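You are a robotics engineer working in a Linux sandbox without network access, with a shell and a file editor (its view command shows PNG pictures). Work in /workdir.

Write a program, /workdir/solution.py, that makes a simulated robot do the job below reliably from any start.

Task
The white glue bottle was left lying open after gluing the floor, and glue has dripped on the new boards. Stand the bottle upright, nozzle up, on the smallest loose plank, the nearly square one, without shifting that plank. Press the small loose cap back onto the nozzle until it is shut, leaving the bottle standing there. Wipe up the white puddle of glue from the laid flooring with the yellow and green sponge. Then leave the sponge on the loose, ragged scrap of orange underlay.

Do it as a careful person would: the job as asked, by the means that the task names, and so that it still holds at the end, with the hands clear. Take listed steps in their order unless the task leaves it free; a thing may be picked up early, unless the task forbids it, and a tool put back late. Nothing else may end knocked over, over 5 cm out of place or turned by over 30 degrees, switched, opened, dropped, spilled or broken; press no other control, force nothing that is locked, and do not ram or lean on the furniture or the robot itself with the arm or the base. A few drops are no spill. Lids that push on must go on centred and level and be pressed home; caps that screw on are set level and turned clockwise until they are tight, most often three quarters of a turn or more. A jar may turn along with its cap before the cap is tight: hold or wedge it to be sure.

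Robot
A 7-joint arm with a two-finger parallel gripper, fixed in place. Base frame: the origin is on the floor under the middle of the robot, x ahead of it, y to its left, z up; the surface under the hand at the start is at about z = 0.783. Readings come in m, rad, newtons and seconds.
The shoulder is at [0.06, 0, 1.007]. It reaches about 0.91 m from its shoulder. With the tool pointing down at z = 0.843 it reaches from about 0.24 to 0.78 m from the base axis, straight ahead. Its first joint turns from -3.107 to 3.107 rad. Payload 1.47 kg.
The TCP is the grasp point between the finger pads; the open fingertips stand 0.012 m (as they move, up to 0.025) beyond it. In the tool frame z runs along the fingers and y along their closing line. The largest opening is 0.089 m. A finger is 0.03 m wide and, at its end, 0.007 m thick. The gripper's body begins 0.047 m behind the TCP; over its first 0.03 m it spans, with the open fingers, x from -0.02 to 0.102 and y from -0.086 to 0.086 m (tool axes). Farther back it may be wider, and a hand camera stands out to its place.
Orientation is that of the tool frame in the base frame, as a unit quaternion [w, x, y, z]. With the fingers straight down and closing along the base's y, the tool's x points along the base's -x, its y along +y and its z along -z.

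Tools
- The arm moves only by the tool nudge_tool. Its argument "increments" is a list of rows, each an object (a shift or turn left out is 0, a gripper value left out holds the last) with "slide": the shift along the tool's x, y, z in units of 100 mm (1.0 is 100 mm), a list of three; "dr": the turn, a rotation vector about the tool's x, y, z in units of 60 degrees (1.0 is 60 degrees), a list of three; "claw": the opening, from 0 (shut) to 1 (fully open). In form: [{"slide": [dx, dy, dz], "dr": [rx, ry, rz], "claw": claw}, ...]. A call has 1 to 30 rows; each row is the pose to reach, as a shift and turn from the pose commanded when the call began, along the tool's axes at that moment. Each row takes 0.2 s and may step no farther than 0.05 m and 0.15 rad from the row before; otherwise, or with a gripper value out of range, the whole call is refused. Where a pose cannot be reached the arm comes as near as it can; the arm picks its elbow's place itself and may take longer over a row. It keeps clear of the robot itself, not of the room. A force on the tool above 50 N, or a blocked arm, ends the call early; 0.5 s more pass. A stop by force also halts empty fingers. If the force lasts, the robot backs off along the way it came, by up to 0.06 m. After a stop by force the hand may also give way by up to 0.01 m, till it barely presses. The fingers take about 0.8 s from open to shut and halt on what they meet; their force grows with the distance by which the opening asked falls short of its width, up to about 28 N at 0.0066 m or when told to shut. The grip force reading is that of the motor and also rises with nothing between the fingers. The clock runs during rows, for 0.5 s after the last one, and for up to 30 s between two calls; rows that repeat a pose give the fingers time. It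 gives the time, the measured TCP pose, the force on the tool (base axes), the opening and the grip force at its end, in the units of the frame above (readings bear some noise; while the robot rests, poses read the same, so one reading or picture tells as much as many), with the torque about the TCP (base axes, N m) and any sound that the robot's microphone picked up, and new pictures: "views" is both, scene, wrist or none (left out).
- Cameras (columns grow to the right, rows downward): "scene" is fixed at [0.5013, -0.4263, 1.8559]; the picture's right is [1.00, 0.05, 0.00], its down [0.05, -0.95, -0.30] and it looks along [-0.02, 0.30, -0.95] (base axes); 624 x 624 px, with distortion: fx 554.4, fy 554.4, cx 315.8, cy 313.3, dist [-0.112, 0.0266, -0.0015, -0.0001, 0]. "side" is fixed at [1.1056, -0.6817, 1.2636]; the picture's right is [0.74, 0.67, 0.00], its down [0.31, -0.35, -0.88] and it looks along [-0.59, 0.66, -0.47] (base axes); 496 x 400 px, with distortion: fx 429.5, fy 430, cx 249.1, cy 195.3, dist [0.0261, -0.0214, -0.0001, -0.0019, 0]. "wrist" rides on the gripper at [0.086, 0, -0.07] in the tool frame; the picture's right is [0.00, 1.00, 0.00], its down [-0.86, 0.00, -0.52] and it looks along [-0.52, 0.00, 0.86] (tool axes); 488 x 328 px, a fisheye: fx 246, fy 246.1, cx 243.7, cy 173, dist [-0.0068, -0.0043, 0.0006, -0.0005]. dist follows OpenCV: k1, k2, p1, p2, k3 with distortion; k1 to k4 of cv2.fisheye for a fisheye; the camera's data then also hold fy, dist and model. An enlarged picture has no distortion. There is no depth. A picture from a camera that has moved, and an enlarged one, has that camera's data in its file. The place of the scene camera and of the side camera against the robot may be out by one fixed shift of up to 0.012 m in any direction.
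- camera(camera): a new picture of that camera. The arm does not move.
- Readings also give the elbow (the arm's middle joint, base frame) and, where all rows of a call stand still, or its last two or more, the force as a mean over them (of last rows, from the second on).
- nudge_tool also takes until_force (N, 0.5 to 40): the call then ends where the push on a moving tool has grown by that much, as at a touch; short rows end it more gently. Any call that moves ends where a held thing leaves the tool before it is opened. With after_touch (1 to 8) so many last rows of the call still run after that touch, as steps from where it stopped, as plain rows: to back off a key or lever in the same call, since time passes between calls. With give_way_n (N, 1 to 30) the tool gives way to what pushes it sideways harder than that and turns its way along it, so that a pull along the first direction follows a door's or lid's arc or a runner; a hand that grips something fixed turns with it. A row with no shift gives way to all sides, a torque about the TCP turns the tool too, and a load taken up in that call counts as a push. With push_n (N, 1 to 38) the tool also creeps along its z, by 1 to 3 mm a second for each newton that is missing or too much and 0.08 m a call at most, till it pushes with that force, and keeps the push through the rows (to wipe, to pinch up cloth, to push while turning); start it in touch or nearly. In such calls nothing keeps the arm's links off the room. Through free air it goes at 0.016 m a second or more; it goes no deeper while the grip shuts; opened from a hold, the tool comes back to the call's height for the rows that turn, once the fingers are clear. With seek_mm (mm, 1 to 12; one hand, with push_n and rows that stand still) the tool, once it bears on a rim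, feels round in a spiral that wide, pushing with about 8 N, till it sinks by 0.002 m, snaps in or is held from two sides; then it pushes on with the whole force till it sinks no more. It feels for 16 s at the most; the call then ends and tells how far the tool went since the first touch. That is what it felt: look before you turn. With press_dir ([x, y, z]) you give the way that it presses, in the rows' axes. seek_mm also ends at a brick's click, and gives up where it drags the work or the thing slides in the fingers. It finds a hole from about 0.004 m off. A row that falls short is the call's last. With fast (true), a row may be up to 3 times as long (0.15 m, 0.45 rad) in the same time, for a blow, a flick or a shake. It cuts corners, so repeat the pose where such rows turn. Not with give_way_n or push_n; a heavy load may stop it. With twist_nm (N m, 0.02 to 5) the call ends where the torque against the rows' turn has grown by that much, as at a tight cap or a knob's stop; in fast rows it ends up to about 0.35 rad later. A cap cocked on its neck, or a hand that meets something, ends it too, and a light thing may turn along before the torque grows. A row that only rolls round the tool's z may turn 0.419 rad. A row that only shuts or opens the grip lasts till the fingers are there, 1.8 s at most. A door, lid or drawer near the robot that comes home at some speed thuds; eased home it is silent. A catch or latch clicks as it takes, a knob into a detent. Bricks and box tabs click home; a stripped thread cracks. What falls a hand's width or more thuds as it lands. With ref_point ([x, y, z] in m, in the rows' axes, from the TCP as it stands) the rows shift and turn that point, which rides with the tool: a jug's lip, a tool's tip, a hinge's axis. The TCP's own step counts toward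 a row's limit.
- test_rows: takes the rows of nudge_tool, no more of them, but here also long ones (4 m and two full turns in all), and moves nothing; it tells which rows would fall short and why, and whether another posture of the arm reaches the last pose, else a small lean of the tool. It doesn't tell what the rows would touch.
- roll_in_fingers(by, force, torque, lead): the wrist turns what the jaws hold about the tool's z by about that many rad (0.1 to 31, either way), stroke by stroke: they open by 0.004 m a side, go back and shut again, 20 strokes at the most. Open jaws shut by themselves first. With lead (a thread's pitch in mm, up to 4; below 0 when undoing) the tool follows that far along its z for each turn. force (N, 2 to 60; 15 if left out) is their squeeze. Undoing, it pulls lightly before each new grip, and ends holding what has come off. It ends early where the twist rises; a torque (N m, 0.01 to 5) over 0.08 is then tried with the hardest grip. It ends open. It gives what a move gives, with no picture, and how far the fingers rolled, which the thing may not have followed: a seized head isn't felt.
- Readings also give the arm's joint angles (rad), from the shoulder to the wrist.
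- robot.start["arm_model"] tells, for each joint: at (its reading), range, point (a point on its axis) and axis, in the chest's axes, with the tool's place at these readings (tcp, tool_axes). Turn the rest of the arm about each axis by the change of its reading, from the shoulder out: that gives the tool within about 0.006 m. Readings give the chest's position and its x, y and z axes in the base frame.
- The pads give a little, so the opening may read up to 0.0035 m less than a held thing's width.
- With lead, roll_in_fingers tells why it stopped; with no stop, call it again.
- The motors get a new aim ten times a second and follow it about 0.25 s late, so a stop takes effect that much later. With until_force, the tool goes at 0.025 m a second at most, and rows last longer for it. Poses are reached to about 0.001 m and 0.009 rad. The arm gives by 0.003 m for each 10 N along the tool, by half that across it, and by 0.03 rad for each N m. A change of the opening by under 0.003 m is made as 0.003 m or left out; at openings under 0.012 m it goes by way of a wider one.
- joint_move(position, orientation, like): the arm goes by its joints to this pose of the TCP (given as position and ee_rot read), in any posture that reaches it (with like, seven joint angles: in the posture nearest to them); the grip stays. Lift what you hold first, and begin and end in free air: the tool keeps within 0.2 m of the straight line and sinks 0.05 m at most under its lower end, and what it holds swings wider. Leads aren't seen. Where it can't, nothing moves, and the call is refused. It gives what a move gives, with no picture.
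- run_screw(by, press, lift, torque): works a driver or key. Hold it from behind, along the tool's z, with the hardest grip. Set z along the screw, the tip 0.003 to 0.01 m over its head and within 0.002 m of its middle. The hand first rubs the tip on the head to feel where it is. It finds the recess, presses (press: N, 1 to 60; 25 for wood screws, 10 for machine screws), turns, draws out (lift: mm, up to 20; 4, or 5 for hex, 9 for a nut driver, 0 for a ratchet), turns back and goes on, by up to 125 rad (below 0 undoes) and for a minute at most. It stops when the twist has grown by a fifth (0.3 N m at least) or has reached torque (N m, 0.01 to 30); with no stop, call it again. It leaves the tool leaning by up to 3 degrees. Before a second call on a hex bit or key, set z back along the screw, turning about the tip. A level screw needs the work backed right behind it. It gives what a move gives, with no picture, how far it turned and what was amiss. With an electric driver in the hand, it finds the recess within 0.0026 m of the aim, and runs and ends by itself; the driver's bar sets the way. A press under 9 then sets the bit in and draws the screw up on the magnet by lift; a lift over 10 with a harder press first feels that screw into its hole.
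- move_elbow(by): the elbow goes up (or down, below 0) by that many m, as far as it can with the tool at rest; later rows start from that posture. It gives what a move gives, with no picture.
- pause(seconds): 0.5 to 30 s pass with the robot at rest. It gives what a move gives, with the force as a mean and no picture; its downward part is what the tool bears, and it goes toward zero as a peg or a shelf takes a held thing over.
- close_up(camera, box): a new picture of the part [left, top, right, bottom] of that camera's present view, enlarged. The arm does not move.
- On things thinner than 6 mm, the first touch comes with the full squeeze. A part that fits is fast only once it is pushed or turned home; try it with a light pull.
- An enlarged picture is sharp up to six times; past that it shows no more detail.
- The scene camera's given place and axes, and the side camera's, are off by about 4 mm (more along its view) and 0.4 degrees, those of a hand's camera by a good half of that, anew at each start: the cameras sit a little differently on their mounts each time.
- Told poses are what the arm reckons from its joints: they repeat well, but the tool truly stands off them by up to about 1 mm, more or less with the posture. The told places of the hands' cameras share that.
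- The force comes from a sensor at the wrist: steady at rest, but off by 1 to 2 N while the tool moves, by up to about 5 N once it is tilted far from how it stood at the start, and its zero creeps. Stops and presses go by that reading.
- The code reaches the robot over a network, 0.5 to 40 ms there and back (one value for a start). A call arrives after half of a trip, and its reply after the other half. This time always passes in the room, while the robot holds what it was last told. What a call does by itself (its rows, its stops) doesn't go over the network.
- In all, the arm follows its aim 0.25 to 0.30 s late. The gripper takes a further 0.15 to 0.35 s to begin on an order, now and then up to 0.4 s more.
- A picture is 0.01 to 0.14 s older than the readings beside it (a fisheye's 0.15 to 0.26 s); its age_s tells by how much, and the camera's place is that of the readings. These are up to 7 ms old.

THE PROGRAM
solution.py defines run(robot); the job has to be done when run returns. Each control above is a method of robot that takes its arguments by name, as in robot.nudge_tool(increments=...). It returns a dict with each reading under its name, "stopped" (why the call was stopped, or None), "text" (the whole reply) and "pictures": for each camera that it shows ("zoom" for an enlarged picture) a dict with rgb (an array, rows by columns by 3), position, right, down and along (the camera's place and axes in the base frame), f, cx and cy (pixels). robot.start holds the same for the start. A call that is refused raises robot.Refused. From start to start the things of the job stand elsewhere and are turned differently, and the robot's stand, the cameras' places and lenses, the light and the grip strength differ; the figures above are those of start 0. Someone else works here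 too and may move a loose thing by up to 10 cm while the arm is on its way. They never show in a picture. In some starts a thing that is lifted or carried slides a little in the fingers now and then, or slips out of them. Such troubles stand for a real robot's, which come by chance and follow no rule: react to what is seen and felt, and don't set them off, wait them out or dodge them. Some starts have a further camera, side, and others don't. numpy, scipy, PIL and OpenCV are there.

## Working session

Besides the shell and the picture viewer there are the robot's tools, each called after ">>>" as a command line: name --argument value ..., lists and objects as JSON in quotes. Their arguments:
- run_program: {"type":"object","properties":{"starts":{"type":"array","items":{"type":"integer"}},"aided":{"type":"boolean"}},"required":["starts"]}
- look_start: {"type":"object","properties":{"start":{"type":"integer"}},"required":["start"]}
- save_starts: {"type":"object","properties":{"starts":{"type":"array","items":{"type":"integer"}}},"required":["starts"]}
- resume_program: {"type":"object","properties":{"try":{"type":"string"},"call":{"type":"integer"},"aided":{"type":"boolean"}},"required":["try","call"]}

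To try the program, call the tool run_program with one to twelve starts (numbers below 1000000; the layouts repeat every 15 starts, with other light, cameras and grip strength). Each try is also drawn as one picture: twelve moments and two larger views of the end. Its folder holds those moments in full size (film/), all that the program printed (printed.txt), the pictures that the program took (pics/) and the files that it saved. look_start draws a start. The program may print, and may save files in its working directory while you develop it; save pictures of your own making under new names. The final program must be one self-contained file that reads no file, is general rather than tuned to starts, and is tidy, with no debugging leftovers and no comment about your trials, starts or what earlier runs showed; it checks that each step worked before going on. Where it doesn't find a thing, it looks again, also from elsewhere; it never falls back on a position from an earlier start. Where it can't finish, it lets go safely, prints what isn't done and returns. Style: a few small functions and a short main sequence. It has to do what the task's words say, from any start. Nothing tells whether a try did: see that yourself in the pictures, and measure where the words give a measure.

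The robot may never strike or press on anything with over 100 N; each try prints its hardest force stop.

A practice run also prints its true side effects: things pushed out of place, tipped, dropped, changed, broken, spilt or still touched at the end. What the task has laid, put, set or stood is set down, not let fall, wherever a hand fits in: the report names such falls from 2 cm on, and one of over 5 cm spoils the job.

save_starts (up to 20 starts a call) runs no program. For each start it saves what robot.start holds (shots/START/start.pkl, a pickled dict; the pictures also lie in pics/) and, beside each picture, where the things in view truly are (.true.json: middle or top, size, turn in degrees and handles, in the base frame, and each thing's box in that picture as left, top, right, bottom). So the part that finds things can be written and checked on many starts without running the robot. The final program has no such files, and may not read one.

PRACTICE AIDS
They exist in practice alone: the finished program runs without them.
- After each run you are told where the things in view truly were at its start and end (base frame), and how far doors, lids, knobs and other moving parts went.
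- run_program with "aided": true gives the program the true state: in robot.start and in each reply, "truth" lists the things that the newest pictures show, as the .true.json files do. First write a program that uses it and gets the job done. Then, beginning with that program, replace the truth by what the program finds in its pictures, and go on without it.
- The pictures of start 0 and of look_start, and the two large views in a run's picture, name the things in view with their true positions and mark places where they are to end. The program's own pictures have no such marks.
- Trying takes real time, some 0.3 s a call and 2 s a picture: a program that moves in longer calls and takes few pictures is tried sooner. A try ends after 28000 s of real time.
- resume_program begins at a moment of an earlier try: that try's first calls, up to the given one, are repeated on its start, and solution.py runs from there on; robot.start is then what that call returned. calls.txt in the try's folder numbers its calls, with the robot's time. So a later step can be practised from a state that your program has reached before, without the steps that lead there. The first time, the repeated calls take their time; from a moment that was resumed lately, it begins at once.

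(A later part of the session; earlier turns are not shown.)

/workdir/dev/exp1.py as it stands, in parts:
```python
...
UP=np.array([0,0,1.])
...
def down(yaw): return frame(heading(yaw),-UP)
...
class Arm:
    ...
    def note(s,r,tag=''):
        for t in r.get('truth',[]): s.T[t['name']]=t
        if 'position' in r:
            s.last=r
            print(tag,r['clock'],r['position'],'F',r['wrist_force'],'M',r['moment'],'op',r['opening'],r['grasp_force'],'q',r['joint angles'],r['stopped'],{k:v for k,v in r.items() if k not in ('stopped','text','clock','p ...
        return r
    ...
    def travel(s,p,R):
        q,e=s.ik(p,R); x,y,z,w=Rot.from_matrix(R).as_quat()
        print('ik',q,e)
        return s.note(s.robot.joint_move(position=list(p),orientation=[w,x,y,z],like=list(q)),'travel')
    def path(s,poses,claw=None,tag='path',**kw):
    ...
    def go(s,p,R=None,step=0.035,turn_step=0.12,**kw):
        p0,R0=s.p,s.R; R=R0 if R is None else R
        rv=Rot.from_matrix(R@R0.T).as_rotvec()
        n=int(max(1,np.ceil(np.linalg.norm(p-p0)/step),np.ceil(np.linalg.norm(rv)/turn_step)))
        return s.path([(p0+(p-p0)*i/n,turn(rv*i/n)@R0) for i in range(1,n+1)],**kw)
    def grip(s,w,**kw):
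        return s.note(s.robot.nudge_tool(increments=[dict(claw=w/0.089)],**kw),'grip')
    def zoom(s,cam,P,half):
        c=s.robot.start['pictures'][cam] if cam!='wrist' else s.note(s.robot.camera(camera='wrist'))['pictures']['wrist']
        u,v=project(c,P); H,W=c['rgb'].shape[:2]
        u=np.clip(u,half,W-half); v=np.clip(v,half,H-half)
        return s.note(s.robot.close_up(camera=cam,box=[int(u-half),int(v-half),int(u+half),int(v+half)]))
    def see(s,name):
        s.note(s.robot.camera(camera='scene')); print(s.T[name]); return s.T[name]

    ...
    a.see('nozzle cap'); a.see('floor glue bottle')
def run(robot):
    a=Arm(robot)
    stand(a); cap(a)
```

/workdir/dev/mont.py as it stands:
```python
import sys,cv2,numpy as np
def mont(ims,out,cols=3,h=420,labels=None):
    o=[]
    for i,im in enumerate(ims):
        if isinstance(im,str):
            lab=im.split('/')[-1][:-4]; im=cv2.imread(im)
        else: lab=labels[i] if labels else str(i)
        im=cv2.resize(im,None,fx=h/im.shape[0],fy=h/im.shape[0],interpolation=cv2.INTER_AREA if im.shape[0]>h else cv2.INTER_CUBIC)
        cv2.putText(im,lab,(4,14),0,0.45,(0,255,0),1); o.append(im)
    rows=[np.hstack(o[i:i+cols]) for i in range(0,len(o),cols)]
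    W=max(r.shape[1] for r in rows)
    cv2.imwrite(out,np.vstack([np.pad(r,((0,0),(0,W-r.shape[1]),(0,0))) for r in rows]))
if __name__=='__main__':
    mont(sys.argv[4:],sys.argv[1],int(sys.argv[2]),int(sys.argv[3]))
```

>>> run_program --starts '[0]' --aided true

```text
start 0: the program ran to its end; ended at 66 s after 73 calls; force stops 0; side effects: sponge was laid on the spill, not wiped over it; picture: runs/003_start0/film.png
truly, at the start (base frame, m): floor glue bottle middle [0.7, 0.178, 0.813], turned -73.0 degrees; short plank middle [0.328, 0.137, 0.79], turned 0.0 degrees; sponge middle [0.258, -0.026, 0.814]; underlay scrap middle [0.645, -0.337, 0.799], turned -2.0 degrees; full plank middle [0.655, 0.392, 0.82], turned -82.0 degrees; full plank middle [0.651, 0.383, 0.805], turned -83.0 degrees; full plank middle [0.647, 0.374, 0.79], turned -84.0 degrees; nozzle cap middle [0.53, 0.0, 0.796], turned -90.0 degrees
truly, at the end (base frame, m): floor glue bottle middle [0.323, 0.146, 0.917], turned 41.0 degrees; short plank middle [0.328, 0.137, 0.79], turned 0.0 degrees; sponge middle [0.258, -0.026, 0.814]; underlay scrap middle [0.645, -0.337, 0.799], turned -2.0 degrees; nozzle cap middle [0.323, 0.146, 1.028], turned -90.0 degrees
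, 1.475, 0.518] None {}
path 54.5 [0.3229, 0.1459, 1.0723] F [0.1, 0.0, 0.0] M [0.0, 0.0, -0.01] op 0.0148 27.9 q [0.534, -0.607, -0.017, 2.283, -0.012, 1.466, 0.518] None {}
path 55.2 [0.323, 0.1459, 1.0697] F [0.0, 0.0, 0.1] M [0.0, -0.02, -0.01] op 0.0148 28.0 q [0.532, -0.609, -0.017, 2.29, -0.012, 1.459, 0.518] None {}
path 56.0 [0.3231, 0.1458, 1.0668] F [0.0, 0.2, -0.2] M [-0.02, 0.0, -0.01] op 0.0148 28.3 q [0.532, -0.602, -0.021, 2.293, -0.01, 1.457, 0.515] None {}
path 56.7 [0.3232, 0.146, 1.0636] F [0.2, 0.0, 0.1] M [0.01, 0.01, 0.0] op 0.0148 28.0 q [0.531, -0.614, -0.021, 2.313, -0.007, 1.438, 0.522] None {}
path 57.5 [0.323, 0.1462, 1.0606] F [0.0, 0.2, 0.1] M [-0.01, -0.01, -0.01] op 0.0148 27.8 q [0.532, -0.611, -0.017, 2.318, -0.012, 1.435, 0.518] None {}
path 58.2 [0.3231, 0.1461, 1.0574] F [0.1, 0.1, 0.0] M [-0.01, 0.0, -0.01] op 0.0148 27.9 q [0.531, -0.613, -0.016, 2.328, -0.012, 1.426, 0.518] None {}
path 59.0 [0.3231, 0.1462, 1.0549] F [0.0, 0.0, 0.1] M [0.01, -0.01, -0.01] op 0.0148 28.0 q [0.531, -0.606, -0.019, 2.328, -0.009, 1.426, 0.515] None {}
path 59.7 [0.3226, 0.1462, 1.0516] F [-0.2, 0.1, 0.2] M [-0.01, 0.01, 0.0] op 0.0148 27.5 q [0.531, -0.614, -0.016, 2.346, -0.01, 1.41, 0.518] None {}
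path 60.5 [0.3229, 0.1464, 1.0513] F [-0.8, -0.3, 4.8] M [-0.01, 0.04, -0.01] op 0.0148 28.4 q [0.527, -0.616, -0.014, 2.347, -0.01, 1.405, 0.525] None {}
path 61.2 [0.3239, 0.1465, 1.0509] F [-1.2, -0.8, 9.6] M [0.0, 0.08, -0.01] op 0.0148 28.3 q [0.531, -0.611, -0.017, 2.346, -0.009, 1.405, 0.515] None {'heard': 'snap'}
path 62.0 [0.3242, 0.147, 1.0504] F [-1.9, -0.8, 13.7] M [-0.05, 0.13, -0.01] op 0.0148 28.1 q [0.552, -0.611, -0.035, 2.347, -0.016, 1.401, 0.524] None {}
path 62.7 [0.3239, 0.1467, 1.0503] F [-2.1, -1.0, 17.8] M [0.02, 0.07, -0.02] op 0.0148 28.5 q [0.55, -0.616, -0.03, 2.353, -0.019, 1.396, 0.531] None {}
grip 64.6 [0.3238, 0.1467, 1.0504] F [0.1, 0.2, 0.0] M [-0.03, 0.0, -0.01] op 0.0396 0.1 q [0.548, -0.618, -0.03, 2.354, -0.017, 1.398, 0.531] None {'mean force': [0.1, 0.06, 0.13]}
path 65.5 [0.3233, 0.1466, 1.0894] F [0.1, 0.2, 0.0] M [-0.03, 0.02, -0.01] op 0.0396 0.1 q [0.545, -0.585, -0.024, 2.215, -0.016, 1.525, 0.529] None {}
{'name': 'nozzle cap', 'centre': [0.323, 0.146, 1.028], 'size': [0.017, 0.017, 0.027], 'yaw': -90.0, 'tilt': 0, 'foot_top_z': [1.015, 1.042]}
{'name': 'floor glue bottle', 'centre': [0.323, 0.146, 0.917], 'size': [0.061, 0.061, 0.238], 'yaw': 41.0, 'tilt': 0, 'foot_top_z': [0.798, 1.036]}
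```

```bash
cd /workdir/runs/003_start0; head -48 printed.txt | cut -c1-230; ls pics/*.png | xargs -n1 basename | tr '\n' ' '
```

```text
 0.0 [0.4403, 0.2497, 1.0699] F [0.0, 0.0, 0.0] M [0.0, 0.0, 0.0] op 0.0888 0.0 q [0.576, -0.082, 0.005, 1.836, 0.0, 1.388, -2.56] None {}
{'name': 'floor glue bottle', 'centre': [0.7, 0.178, 0.813], 'size': [0.061, 0.061, 0.238], 'yaw': -73.0, 'tilt': 90, 'foot_top_z': [0.778, 0.848]}
ik [ 0.2666  0.3981  0.0014  1.7211  0.0059  0.8478 -0.0324] 1.8215342949701576e-16
travel 3.7 [0.6509, 0.1625, 0.9138] F [0.0, 0.1, 0.0] M [-0.02, -0.01, -0.01] op 0.0888 0.0 q [0.265, 0.401, 0.002, 1.716, 0.007, 0.853, -0.031] None {}
path 4.8 [0.6669, 0.1684, 0.8166] F [-0.3, 0.1, 0.0] M [-0.02, -0.05, -0.01] op 0.0888 0.0 q [0.264, 0.592, 0.005, 1.721, 0.005, 0.653, -0.031] None {}
grip 6.7 [0.6667, 0.1681, 0.8162] F [0.9, -0.1, -0.1] M [0.12, -0.25, 0.01] op 0.06 27.4 q [0.265, 0.59, 0.003, 1.73, 0.003, 0.642, -0.03] None {'mean force': [-0.23, -0.12, 0.35]}
path 7.9 [0.6667, 0.1682, 0.8415] F [-0.1, 0.4, -4.4] M [-0.08, 0.04, -0.01] op 0.06 27.6 q [0.264, 0.553, 0.005, 1.703, 0.003, 0.716, -0.03] None {}
weigh 8.9 [0.6667, 0.1682, 0.8414] F [-0.2, 0.0, -4.6] M [-0.02, 0.02, 0.0] op 0.06 27.7 q [0.265, 0.553, 0.005, 1.703, 0.003, 0.714, -0.03] None {'mean force': [-0.06, 0.05, -4.54]}
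path 10.7 [0.5523, 0.1331, 0.841] F [-0.1, -0.1, -4.4] M [-0.02, 0.05, -0.01] op 0.06 27.2 q [0.162, 0.213, 0.091, 2.225, 0.058, 0.538, -0.358] None {}
path 12.5 [0.5529, 0.1329, 0.8216] F [0.2, 0.0, -3.3] M [0.04, -0.07, -0.03] op 0.06 27.8 q [0.162, 0.255, 0.091, 2.236, 0.058, 0.483, -0.358] stopped in row 4: the force on the tool changed by as much as was asked; the commanded 
grip 13.8 [0.5529, 0.1329, 0.8217] F [0.0, 0.1, -0.1] M [-0.01, 0.0, -0.01] op 0.0884 0.2 q [0.162, 0.255, 0.091, 2.234, 0.058, 0.483, -0.358] None {'mean force': [-0.13, 0.01, -1.04]}
path 15.2 [0.5346, 0.1218, 0.9401] F [-0.1, 0.1, 0.1] M [-0.01, -0.01, -0.01] op 0.0884 0.1 q [0.141, -0.016, 0.089, 2.189, 0.079, 0.805, -0.384] None {}
{'name': 'floor glue bottle', 'centre': [0.583, 0.152, 0.813], 'size': [0.061, 0.061, 0.238], 'yaw': -58.0, 'tilt': 90, 'foot_top_z': [0.778, 0.848]}
ik [ 0.3643  0.8235 -0.0506  0.9779 -0.051   1.7144  2.9043] 0.0012268422720111765
travel 19.6 [0.6168, 0.173, 0.9081] F [-0.1, 0.3, -0.1] M [-0.05, -0.03, 0.01] op 0.0884 0.1 q [0.379, 0.827, -0.079, 0.974, -0.031, 1.716, 2.896] None {}
path 20.8 [0.5853, 0.1537, 0.8168] F [0.1, 0.5, 0.0] M [-0.06, -0.01, 0.03] op 0.0884 0.1 q [0.389, 0.731, -0.094, 1.405, -0.03, 1.379, 2.908] None {}
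grip 22.7 [0.5847, 0.153, 0.8162] F [-0.7, -0.2, 0.9] M [-0.08, 0.15, -0.01] op 0.06 26.9 q [0.389, 0.73, -0.094, 1.408, -0.03, 1.375, 2.908] None {'mean force': [-0.24, 0.05, 0.17]}
path 24.2 [0.585, 0.1536, 0.8663] F [0.1, -0.1, -4.6] M [0.05, -0.09, -0.01] op 0.06 28.2 q [0.396, 0.675, -0.101, 1.353, -0.035, 1.489, 2.896] None {}
weigh 25.3 [0.585, 0.1533, 0.8658] F [-0.1, 0.0, -4.8] M [0.06, -0.1, 0.0] op 0.06 27.7 q [0.396, 0.677, -0.103, 1.351, -0.035, 1.489, 2.896] None {'mean force': [-0.1, 0.03, -4.74]}
{'name': 'short plank', 'centre': [0.328, 0.137, 0.79], 'size': [0.155, 0.117, 0.015], 'yaw': 0.0, 'tilt': 0, 'foot_top_z': [0.783, 0.798]}
path 31.5 [0.328, 0.1357, 0.9456] F [0.0, 0.0, -4.4] M [-0.02, -0.02, -0.01] op 0.06 28.3 q [0.384, 0.035, -0.557, 2.372, 0.787, 1.728, 0.525] None {}
weigh 32.5 [0.328, 0.1359, 0.9456] F [0.1, -0.1, -4.7] M [0.0, 0.0, 0.0] op 0.06 28.1 q [0.384, 0.033, -0.557, 2.372, 0.785, 1.726, 0.529] None {'mean force': [0.08, -0.07, -4.68]}
{'name': 'floor glue bottle', 'centre': [0.325, 0.141, 0.933], 'size': [0.061, 0.061, 0.238], 'yaw': 41.0, 'tilt': 3, 'foot_top_z': [0.812, 1.054]}
path 34.2 [0.3275, 0.1371, 0.9309] F [-0.3, -0.1, -4.7] M [0.0, -0.02, -0.03] op 0.06 27.6 q [0.382, 0.072, -0.55, 2.381, 0.798, 1.707, 0.49] stopped in row 5: the force on the tool changed by as much as was asked; the commanded p
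weigh 35.2 [0.3277, 0.1363, 0.9309] F [-0.3, -0.2, -4.6] M [-0.01, -0.04, -0.04] op 0.06 27.6 q [0.38, 0.072, -0.552, 2.379, 0.796, 1.707, 0.49] None {'mean force': [-0.17, -0.05, -4.55]}
grip 36.5 [0.3278, 0.1364, 0.9306] F [0.1, -0.1, -0.1] M [0.02, 0.0, 0.0] op 0.0888 0.1 q [0.38, 0.066, -0.55, 2.382, 0.796, 1.702, 0.485] None {'mean force': [-0.01, -0.1, -1.19]}
path 37.7 [0.377, 0.0579, 0.9676] F [0.1, 0.3, 0.0] M [-0.01, 0.01, 0.03] op 0.0888 0.1 q [0.246, 0.229, -0.614, 2.08, 0.716, 1.955, 0.447] None {}
path 39.3 [0.3768, 0.0573, 1.1184] F [-0.3, 0.1, 0.0] M [0.01, -0.01, -0.04] op 0.0888 0.0 q [0.23, 0.038, -0.609, 1.866, 0.759, 2.208, 0.759] None {}
{'name': 'floor glue bottle', 'centre': [0.322, 0.146, 0.917], 'size': [0.061, 0.061, 0.238], 'yaw': 41.0, 'tilt': 0, 'foot_top_z': [0.798, 1.036]}
{'name': 'nozzle cap', 'centre': [0.53, 0.0, 0.796], 'size': [0.017, 0.017, 0.027], 'yaw': -90.0, 'tilt': 0, 'foot_top_z': [0.783, 0.81]}
ik [ 0.0001 -0.0118  0.0001  1.6155  0.      1.5377  0.0002] 3.188924679726065e-16
travel 41.0 [0.5298, 0.0004, 1.1196] F [0.4, -0.1, -0.2] M [0.03, 0.05, 0.0] op 0.0888 0.1 q [0.403, -0.014, -0.398, 1.618, -0.007, 1.536, 0.003] None {}
path 43.1 [0.5301, -0.0002, 0.866] F [0.2, 0.1, 0.2] M [-0.01, 0.01, -0.01] op 0.04 0.0 q [0.361, 0.145, -0.368, 2.187, 0.068, 0.822, -0.044] None {}
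path 44.8 [0.5297, 0.0003, 0.8184] F [0.0, -0.1, 0.2] M [0.01, 0.0, -0.01] op 0.04 0.0 q [0.344, 0.241, -0.346, 2.227, 0.124, 0.693, -0.091] None {}
grip 46.2 [0.5297, 0.0002, 0.8185] F [0.0, 0.1, -0.1] M [0.0, -0.02, -0.01] op 0.0148 27.5 q [0.339, 0.241, -0.342, 2.225, 0.136, 0.695, -0.103] None {'mean force': [-0.02, 0.0, -0.02]}
path 47.8 [0.5302, 0.0005, 0.8656] F [0.1, 0.2, -0.2] M [-0.01, -0.01, -0.02] op 0.0148 27.5 q [0.353, 0.143, -0.358, 2.189, 0.066, 0.817, -0.049] None {}
{'name': 'nozzle cap', 'centre': [0.531, 0.001, 0.844], 'size': [0.017, 0.017, 0.027], 'yaw': -90.0, 'tilt': 1, 'foot_top_z': [0.83, 0.858]}
path 49.9 [0.529, 0.0002, 1.0996] F [0.3, 0.2, -0.5] M [-0.01, 0.03, -0.01] op 0.0148 27.4 q [0.342, -0.028, -0.333, 1.689, -0.01, 1.478, 0.007] None {}
{'name': 'floor glue bottle', 'centre': [0.322, 0.146, 0.917], 'size': [0.061, 0.061, 0.238], 'yaw': 41.0, 'tilt': 0, 'foot_top_z': [0.798, 1.036]}
path 52.1 [0.3225, 0.1459, 1.0817] F [-0.1, 0.0, 0.2] M [0.02, -0.03, -0.01] op 0.0148 27.5 q [0.536, -0.604, -0.017, 2.253, -0.012, 1.492, 0.518] None {}
path 53.0 [0.3232, 0.1457, 1.0786] F [0.1, 0.0, 0.1] M [0.0, -0.01, -0.02] op 0.0148 28.5 q [0.532, -0.607, -0.023, 2.265, -0.007, 1.48, 0.522] None {}
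path 53.7 [0.3228, 0.1459, 1.0757] F [0.2, 0.0, 0.0] M [0.0, 0.02, -0.01] op 0.0148 27.7 q [0.534, -0.606, -0.017, 2.272, -0.012, 1.475, 0.518] None {}
path 54.5 [0.3229, 0.1459, 1.0723] F [0.1, 0.0, 0.0] M [0.0, 0.0, -0.01] op 0.0148 27.9 q [0.534, -0.607, -0.017, 2.283, -0.012, 1.466, 0.518] None {}
path 55.2 [0.323, 0.1459, 1.0697] F [0.0, 0.0, 0.1] M [0.0, -0.02, -0.01] op 0.0148 28.0 q [0.532, -0.609, -0.017, 2.29, -0.012, 1.459, 0.518] None {}
path 56.0 [0.3231, 0.1458, 1.0668] F [0.0, 0.2, -0.2] M [-0.02, 0.0, -0.01] op 0.0148 28.3 q [0.532, -0.602, -0.021, 2.293, -0.01, 1.457, 0.515] None {}
path 56.7 [0.3232, 0.146, 1.0636] F [0.2, 0.0, 0.1] M [0.01, 0.01, 0.0] op 0.0148 28.0 q [0.531, -0.614, -0.021, 2.313, -0.007, 1.438, 0.522] None {}
path 57.5 [0.323, 0.1462, 1.0606] F [0.0, 0.2, 0.1] M [-0.01, -0.01, -0.01] op 0.0148 27.8 q [0.532, -0.611, -0.017, 2.318, -0.012, 1.435, 0.518] None {}
path 58.2 [0.3231, 0.1461, 1.0574] F [0.1, 0.1, 0.0] M [-0.01, 0.0, -0.01] op 0.0148 27.9 q [0.531, -0.613, -0.016, 2.328, -0.012, 1.426, 0.518] None {}
000_scene.png 000_side.png 000_wrist.png 001_scene.png 003_wrist.png 008_scene.png 008_wrist.png 012_scene.png 014_scene.png 014_wrist.png 015_wrist.png 018_scene.png 019_scene.png 019_wrist.png 020_side.png 022_scene.png 023_wrist.png 026_scene.png 026_wrist.png 028_scene.png 029_scene.png 031_wrist.png 032_wrist.png 033_zoom.png 036_wrist.png 037_zoom.png 038_wrist.png 039_wrist.png 040_zoom.png 042_scene.png 043_wrist.png 044_zoom.png 045_zoom.png 047_scene.png 048_wrist.png 049_wrist.png 050_zoom.png 051_zoom.png 068_wrist.png 069_zoom.png 070_zoom.png 074_wrist.png 075_zoom.png 076_zoom.png 077_scene.png 078_scene.png 
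```

View /workdir/runs/003_start0/film.png

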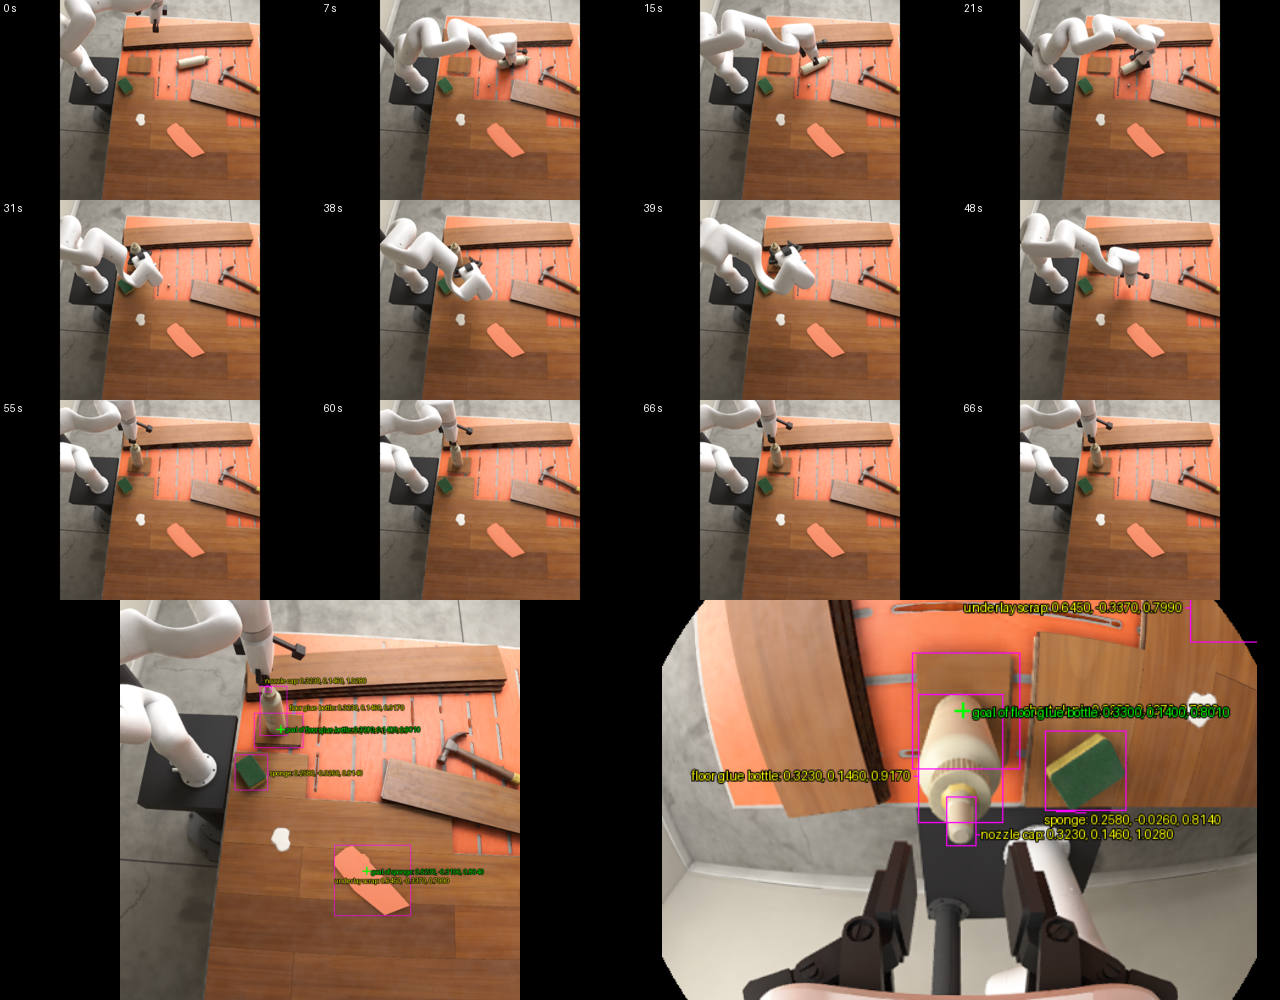

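```bash
cd /workdir; P=runs/003_start0/pics; python3 dev/mont.py /tmp/a.png 3 300 $P/003_wrist.png $P/015_wrist.png $P/019_wrist.png $P/020_side.png $P/026_wrist.png $P/043_wrist.png;  python3 dev/mont.py /tmp/b.png 4 360 $P/033_zoom.png $P/037_zoom.png $P/044_zoom.png $P/050_zoom.png $P/069_zoom.png $P/075_zoom.png $P/051_zoom.png $P/076_zoom.png; grep "^path 12.5" runs/003_start0/printed.txt
```

```text
path 12.5 [0.5529, 0.1329, 0.8216] F [0.2, 0.0, -3.3] M [0.04, -0.07, -0.03] op 0.06 27.8 q [0.162, 0.255, 0.091, 2.236, 0.058, 0.483, -0.358] stopped in row 4: the force on the tool changed by as much as was asked; the commanded pose now lies on the row's line, as far along as the tool got {'stopped in row 4': "the force on the tool changed by as much as was asked; the commanded pose now lies on the row's line, as far along as the tool got"}
```

View /tmp/a.png

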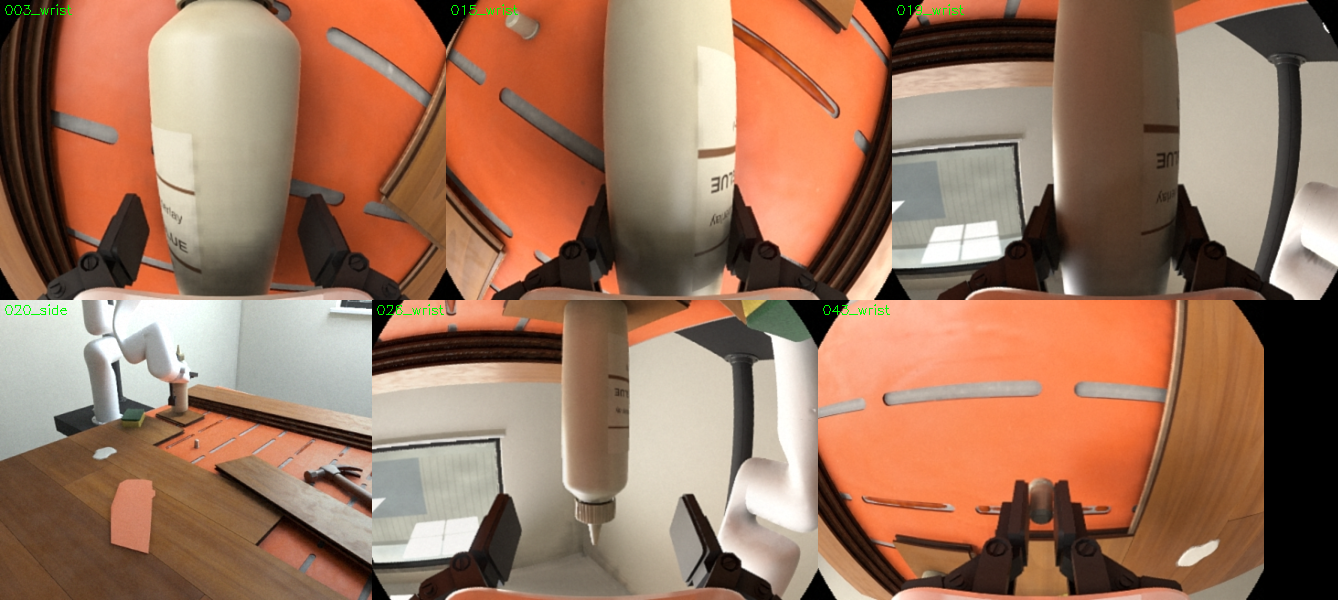

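View /tmp/b.png

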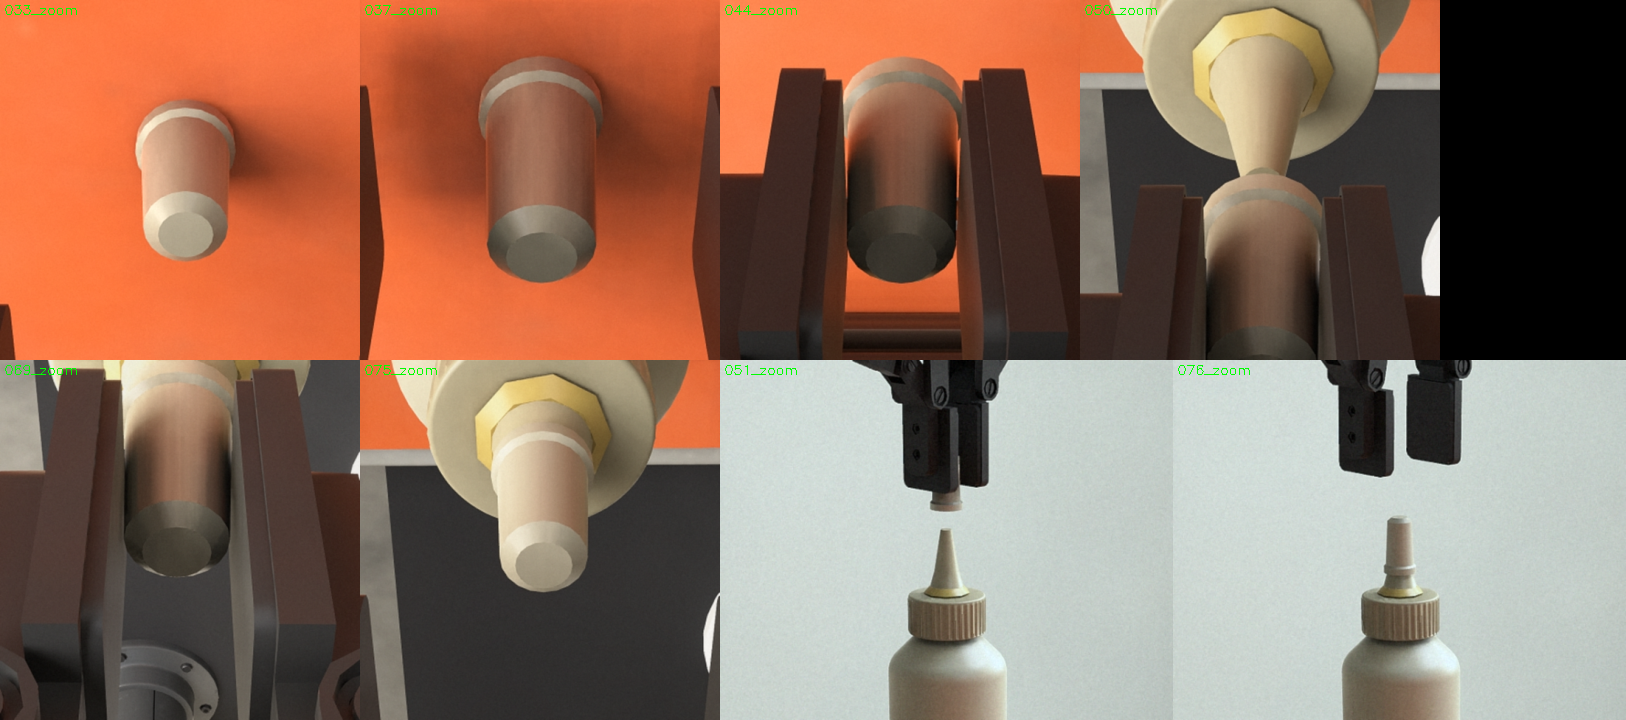

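```bash
cd /workdir; python3 - <<'EOF'
s=open('dev/exp1.py').read()
s=s[:s.index('def run(robot):')]+'''
def wipe(a):
    t=a.see('sponge'); c=np.array(t['centre']); k=np.array(t['corners']); d=k[1]-k[0]; d2=k[2]-k[1]
    if np.linalg.norm(d2[:2])>np.linalg.norm(d[:2]): d=d2
    yaw=np.arctan2(d[1],d[0]); az=np.arctan2(c[1],c[0]-0.06); yaw=az+(yaw-az+np.pi/2)%np.pi-np.pi/2
    R=down(yaw)
    P=np.array([0.365,-0.228,0.798])
    a.zoom('scene',P,55)
    a.travel(c+0.12*UP,R); a.note(a.robot.camera(camera='wrist'))
    a.go(np.r_[c[:2],0.831],R); a.grip(0.056);a.grip(0.052);a.grip(0.048,views='wrist')
    a.go(a.p+0.05*UP,R); a.see('sponge'); a.zoom('side',a.p,45); a.note(a.robot.pause(seconds=0.5),'weigh')
    R=down(0); 
    for i in range(3):
        s=P+[0,0.075*(-1)**i,0.05]
        a.go(s,R); a.go(s-0.04*UP,R,until_force=3,step=0.01); a.zoom('side',a.p,45)
        p=a.p
        a.path([(p,R)]*3+[(p+[0,-0.15*(-1)**i*t,0],R) for t in np.linspace(0,1,16)],push_n=8,views='wrist'); a.zoom('side',a.p,45); a.see('sponge')
        a.go(a.p+0.05*UP,R); a.go(P+[0.1,0.15,0.1],R); a.zoom('scene',P,55)
    t=a.see('underlay scrap')
    a.go(np.array(t['centre'])+0.08*UP,R); a.go(a.p-0.06*UP,R,until_force=2,step=0.01); a.grip(0.089); a.go(a.p+0.1*UP)
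def run(robot):
    a=Arm(robot)
    wipe(a)
'''
open('dev/exp2.py','w').write(s); open('solution.py','w').write(s)
EOF
```

```text
(no output)
```

>>> run_program --starts '[0]' --aided true

```text
start 0: the program ran to its end; ended at 54 s after 44 calls; force stops 0; side effects: none; picture: runs/004_start0/film.png
truly, at the start (base frame, m): floor glue bottle middle [0.7, 0.178, 0.813], turned -73.0 degrees; short plank middle [0.328, 0.137, 0.79], turned 0.0 degrees; sponge middle [0.258, -0.026, 0.814]; underlay scrap middle [0.645, -0.337, 0.799], turned -2.0 degrees; full plank middle [0.655, 0.392, 0.82], turned -82.0 degrees; full plank middle [0.651, 0.383, 0.805], turned -83.0 degrees; full plank middle [0.647, 0.374, 0.79], turned -84.0 degrees; nozzle cap middle [0.53, 0.0, 0.796], turned -90.0 degrees
truly, at the end (base frame, m): floor glue bottle middle [0.7, 0.178, 0.813], turned -73.0 degrees; short plank middle [0.328, 0.137, 0.79], turned 0.0 degrees; sponge middle [0.647, -0.338, 0.817]; underlay scrap middle [0.645, -0.337, 0.799], turned -2.0 degrees; nozzle cap middle [0.53, 0.0, 0.796], turned -90.0 degrees; cut plank middle [0.96, -0.072, 0.8], turned -102.0 degrees
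0.817, -0.346] None {}
path 34.7 [0.4648, -0.0772, 0.8978] F [-0.2, -0.1, -0.2] M [0.04, -0.05, -0.01] op 0.0492 5.8 q [0.047, -0.101, -0.232, 2.36, -0.03, 0.881, -0.164] None {}
path 36.1 [0.3649, -0.1535, 0.8475] F [0.1, -0.2, 0.0] M [0.05, 0.01, 0.0] op 0.0492 5.5 q [-0.098, -0.248, -0.38, 2.663, -0.134, 0.716, -0.365] None {}
path 37.7 [0.3661, -0.1542, 0.834] F [0.0, 0.2, 1.5] M [-0.02, 0.02, 0.0] op 0.0496 6.7 q [-0.094, -0.204, -0.386, 2.672, -0.122, 0.663, -0.375] stopped in row 3: the force on the tool changed by as much as was asked; the commanded pose now lies on the row's line, as far along as the tool got {'stopped in row 3': "the force on the tool changed by as much as was asked; the commanded pose now lies on the row's line, as far along as the tool got"}
path 42.1 [0.3672, -0.3017, 0.8267] F [0.1, 4.7, 7.5] M [0.2, -0.01, -0.01] op 0.05 7.1 q [-0.229, 0.119, -0.55, 2.367, 0.11, 0.681, -0.869] None {}
{'name': 'sponge', 'centre': [0.368, -0.3, 0.813], 'corners': [[0.413, -0.33, 0.826], [0.412, -0.268, 0.802], [0.323, -0.271, 0.802], [0.326, -0.332, 0.825]], 'top_z': 0.831}
path 43.1 [0.3664, -0.3029, 0.8733] F [0.3, -0.1, -0.1] M [0.02, 0.01, -0.02] op 0.0492 5.7 q [-0.215, -0.002, -0.562, 2.334, -0.005, 0.803, -0.775] None {}
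path 45.3 [0.4652, -0.078, 0.8977] F [-0.2, 0.1, -0.1] M [0.0, -0.05, -0.01] op 0.0492 6.0 q [0.038, -0.099, -0.225, 2.361, -0.031, 0.878, -0.164] None {}
{'name': 'underlay scrap', 'centre': [0.645, -0.337, 0.799], 'size': [0.229, 0.195, 0.003], 'yaw': -2.0, 'tilt': 0, 'foot_top_z': [0.798, 0.801]}
path 47.9 [0.6457, -0.3369, 0.8788] F [-0.1, 0.0, -0.1] M [0.03, -0.05, -0.03] op 0.0492 6.0 q [-0.365, 0.845, -0.278, 1.077, 0.22, 1.248, -0.621] None {}
path 50.5 [0.6456, -0.3375, 0.8372] F [0.3, 0.1, 0.7] M [0.0, 0.0, -0.01] op 0.0496 6.4 q [-0.365, 0.88, -0.267, 1.138, 0.225, 1.15, -0.628] stopped in row 6: the force on the tool changed by as much as was asked; the commanded pose now lies on the row's line, as far along as the tool got {'stopped in row 6': "the force on the tool changed by as much as was asked; the commanded pose now lies on the row's line, as far along as the tool got"}
grip 51.9 [0.6455, -0.3375, 0.8371] F [0.0, 0.1, -0.1] M [-0.01, -0.01, -0.01] op 0.0884 0.0 q [-0.365, 0.88, -0.267, 1.14, 0.225, 1.15, -0.628] None {'mean force': [0.21, 0.03, 0.2]}
path 53.8 [0.6449, -0.3374, 0.9362] F [0.1, 0.1, 0.2] M [-0.01, 0.0, -0.01] op 0.0884 0.0 q [-0.382, 0.824, -0.272, 0.949, 0.197, 1.391, -0.604] None {}
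```

```bash
cd /workdir; sed 's/stopped in row \([0-9]*\).*/STOP \1/; s/q \[[^]]*\]//' runs/004_start0/printed.txt | cut -c1-200 | head -24; P=runs/004_start0/pics; python3 dev/mont.py /tmp/a.png 4 300 $P/*zoom.png $P/*[1-9]_wrist.png
```

```text
 0.0 [0.4403, 0.2497, 1.0699] F [0.0, 0.0, 0.0] M [0.0, 0.0, 0.0] op 0.0888 0.0  None {}
{'name': 'sponge', 'centre': [0.258, -0.026, 0.814], 'corners': [[0.309, -0.043, 0.801], [0.254, 0.028, 0.801], [0.207, -0.01, 0.815], [0.262, -0.08, 0.827]], 'top_z': 0.83}
ik [-0.1307 -1.0447 -0.0001  2.8915  0.0001  1.2947  0.781 ] 5.013236258828585e-16
travel 4.6 [0.2578, -0.0266, 0.9336] F [0.2, 0.2, 0.0] M [-0.04, 0.02, -0.01] op 0.0888 0.0  None {}
path 6.0 [0.2572, -0.0259, 0.8313] F [0.2, 0.0, -0.1] M [0.0, 0.02, 0.0] op 0.0888 0.1  None {}
grip 7.3 [0.2575, -0.0257, 0.8323] F [0.5, -0.1, 2.4] M [0.04, -0.01, 0.0] op 0.0576 4.0  None {'mean force': [0.08, -0.05, 1.31]}
grip 9.0 [0.2578, -0.0258, 0.8326] F [-0.1, 0.0, 2.7] M [0.01, -0.01, 0.0] op 0.0536 6.1  None {'mean force': [0.06, 0.01, 3.21]}
grip 10.8 [0.2578, -0.0259, 0.8327] F [0.0, 0.3, 3.5] M [0.0, -0.01, 0.0] op 0.0504 6.4  None {'mean force': [-0.19, 0.14, 4.01]}
path 11.7 [0.2581, -0.0255, 0.8813] F [0.0, 0.0, -0.2] M [0.0, -0.02, -0.01] op 0.0492 5.9  None {}
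{'name': 'sponge', 'centre': [0.258, -0.026, 0.859], 'corners': [[0.31, -0.04, 0.846], [0.255, 0.028, 0.847], [0.207, -0.011, 0.846], [0.261, -0.079, 0.846]], 'top_z': 0.876}
weigh 12.8 [0.2582, -0.0257, 0.8813] F [-0.2, 0.0, -0.2] M [0.01, -0.04, -0.01] op 0.0492 5.8  None {'mean force': [-0.07, 0.04, -0.22]}
path 15.0 [0.3652, -0.1539, 0.8479] F [-0.1, -0.1, -0.4] M [0.02, -0.01, -0.01] op 0.0492 5.7  None {}
path 16.5 [0.3648, -0.1535, 0.8351] F [0.1, -0.2, 1.4] M [0.03, 0.02, 0.0] op 0.0496 6.2  STOP 3
path 20.9 [0.3665, -0.3013, 0.828] F [0.1, 4.7, 7.3] M [0.14, -0.03, 0.0] op 0.05 7.3  None {}
{'name': 'sponge', 'centre': [0.367, -0.299, 0.813], 'corners': [[0.411, -0.329, 0.826], [0.411, -0.268, 0.802], [0.321, -0.27, 0.802], [0.324, -0.331, 0.825]], 'top_z': 0.831}
path 21.9 [0.3649, -0.3025, 0.8745] F [-0.3, 0.2, -0.7] M [0.0, -0.05, -0.01] op 0.0492 5.6  None {}
path 24.1 [0.4655, -0.0777, 0.8988] F [-0.1, 0.5, -0.3] M [-0.07, -0.02, 0.0] op 0.0492 6.0  None {}
path 26.3 [0.3655, -0.304, 0.8483] F [0.0, 0.5, 0.1] M [-0.07, -0.01, 0.0] op 0.0492 5.9  None {}
path 27.8 [0.3658, -0.3042, 0.8347] F [-0.1, -0.1, 1.7] M [0.02, -0.01, -0.01] op 0.0496 6.1  STOP 3
path 32.2 [0.3668, -0.1563, 0.8275] F [0.7, -4.2, 7.2] M [-0.17, -0.04, 0.01] op 0.05 7.9  None {}
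{'name': 'sponge', 'centre': [0.368, -0.159, 0.813], 'corners': [[0.413, -0.188, 0.802], [0.41, -0.126, 0.826], [0.323, -0.129, 0.825], [0.324, -0.19, 0.802]], 'top_z': 0.831}
path 33.4 [0.3653, -0.1538, 0.873] F [0.0, 0.0, -0.3] M [0.01, -0.01, -0.01] op 0.0492 5.9  None {}
path 34.7 [0.4648, -0.0772, 0.8978] F [-0.2, -0.1, -0.2] M [0.04, -0.05, -0.01] op 0.0492 5.8  None {}
path 36.1 [0.3649, -0.1535, 0.8475] F [0.1, -0.2, 0.0] M [0.05, 0.01, 0.0] op 0.0492 5.5  None {}
```

View /tmp/a.png

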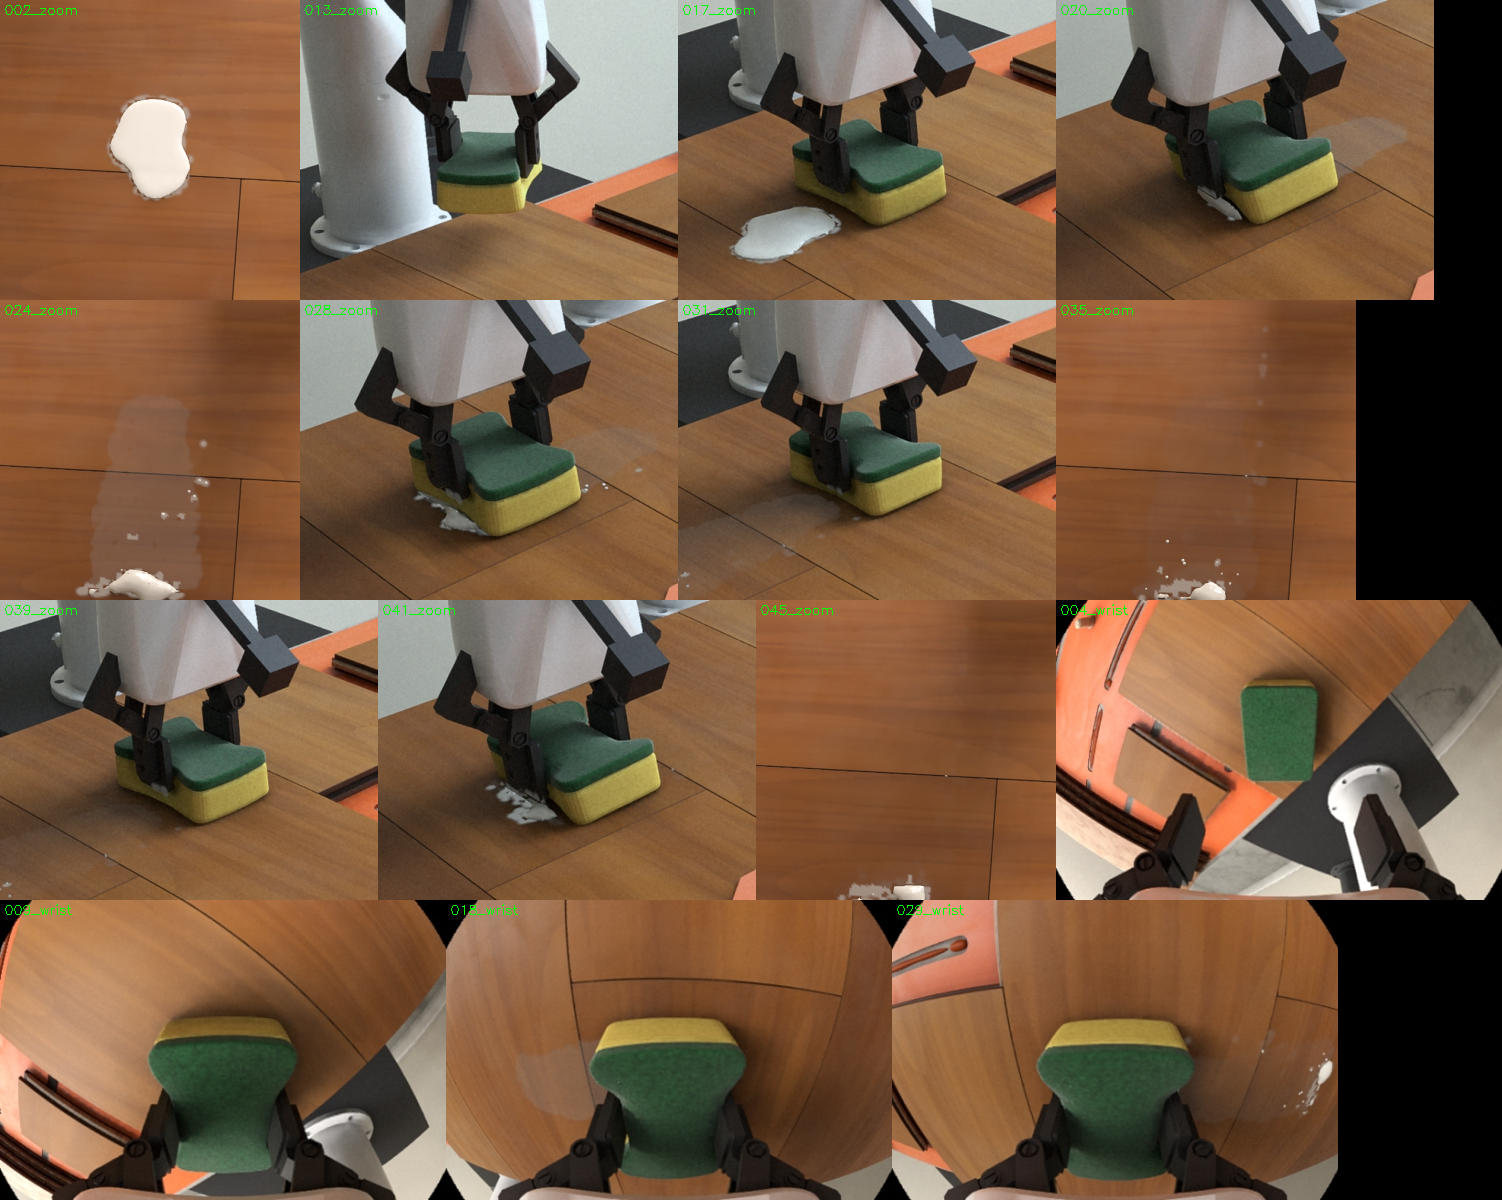

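```bash
cd /workdir; python3 - <<'EOF'
s=open('dev/exp1.py').read()
s=s[:s.index('def run(robot):')]+'''
def wipe(a):
    t=a.see('sponge'); c=np.array(t['centre']); k=np.array(t['corners']); d=k[1]-k[0]; d2=k[2]-k[1]
    if np.linalg.norm(d2[:2])>np.linalg.norm(d[:2]): d=d2
    yaw=np.arctan2(d[1],d[0]); az=np.arctan2(c[1],c[0]-0.06); yaw=az+(yaw-az+np.pi/2)%np.pi-np.pi/2
    R=down(yaw)
    P=np.array([0.365,-0.228,0.798])
    a.travel(c+0.12*UP,R)
    a.go(np.r_[c[:2],0.834],R); a.grip(0.046)
    a.go(a.p+0.05*UP,R); a.see('sponge')
    R=down(-np.pi/2); 
    a.go(P+[0.1,0.15,0.1],R); a.zoom('scene',P,80)
    for i,(off,sg) in enumerate([(0,1),(0.02,-1),(-0.02,1),(0,-1)]):
        s=P+[off,0.08*sg,0.05]
        a.go(s,R); a.go(s-0.04*UP,R,until_force=3,step=0.01)
        p=a.p
        a.path([(p,R)]*3+[(p+[0,-0.13*sg*t,0],R) for t in np.linspace(0,1,57)],push_n=7); a.zoom('side',a.p,55); a.see('sponge')
        a.go(a.p+0.05*UP,R); a.go(P+[0.1,0.15,0.1],R); a.zoom('scene',P,80)
    t=a.see('underlay scrap')
    a.go(np.array(t['centre'])+0.08*UP,R); a.go(a.p-0.06*UP,R,until_force=2,step=0.01); a.grip(0.089); a.go(a.p+0.1*UP)
def run(robot):
    a=Arm(robot)
    wipe(a)
'''
open('dev/exp2.py','w').write(s); open('solution.py','w').write(s)
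EOF
```

```text
(no output)
```

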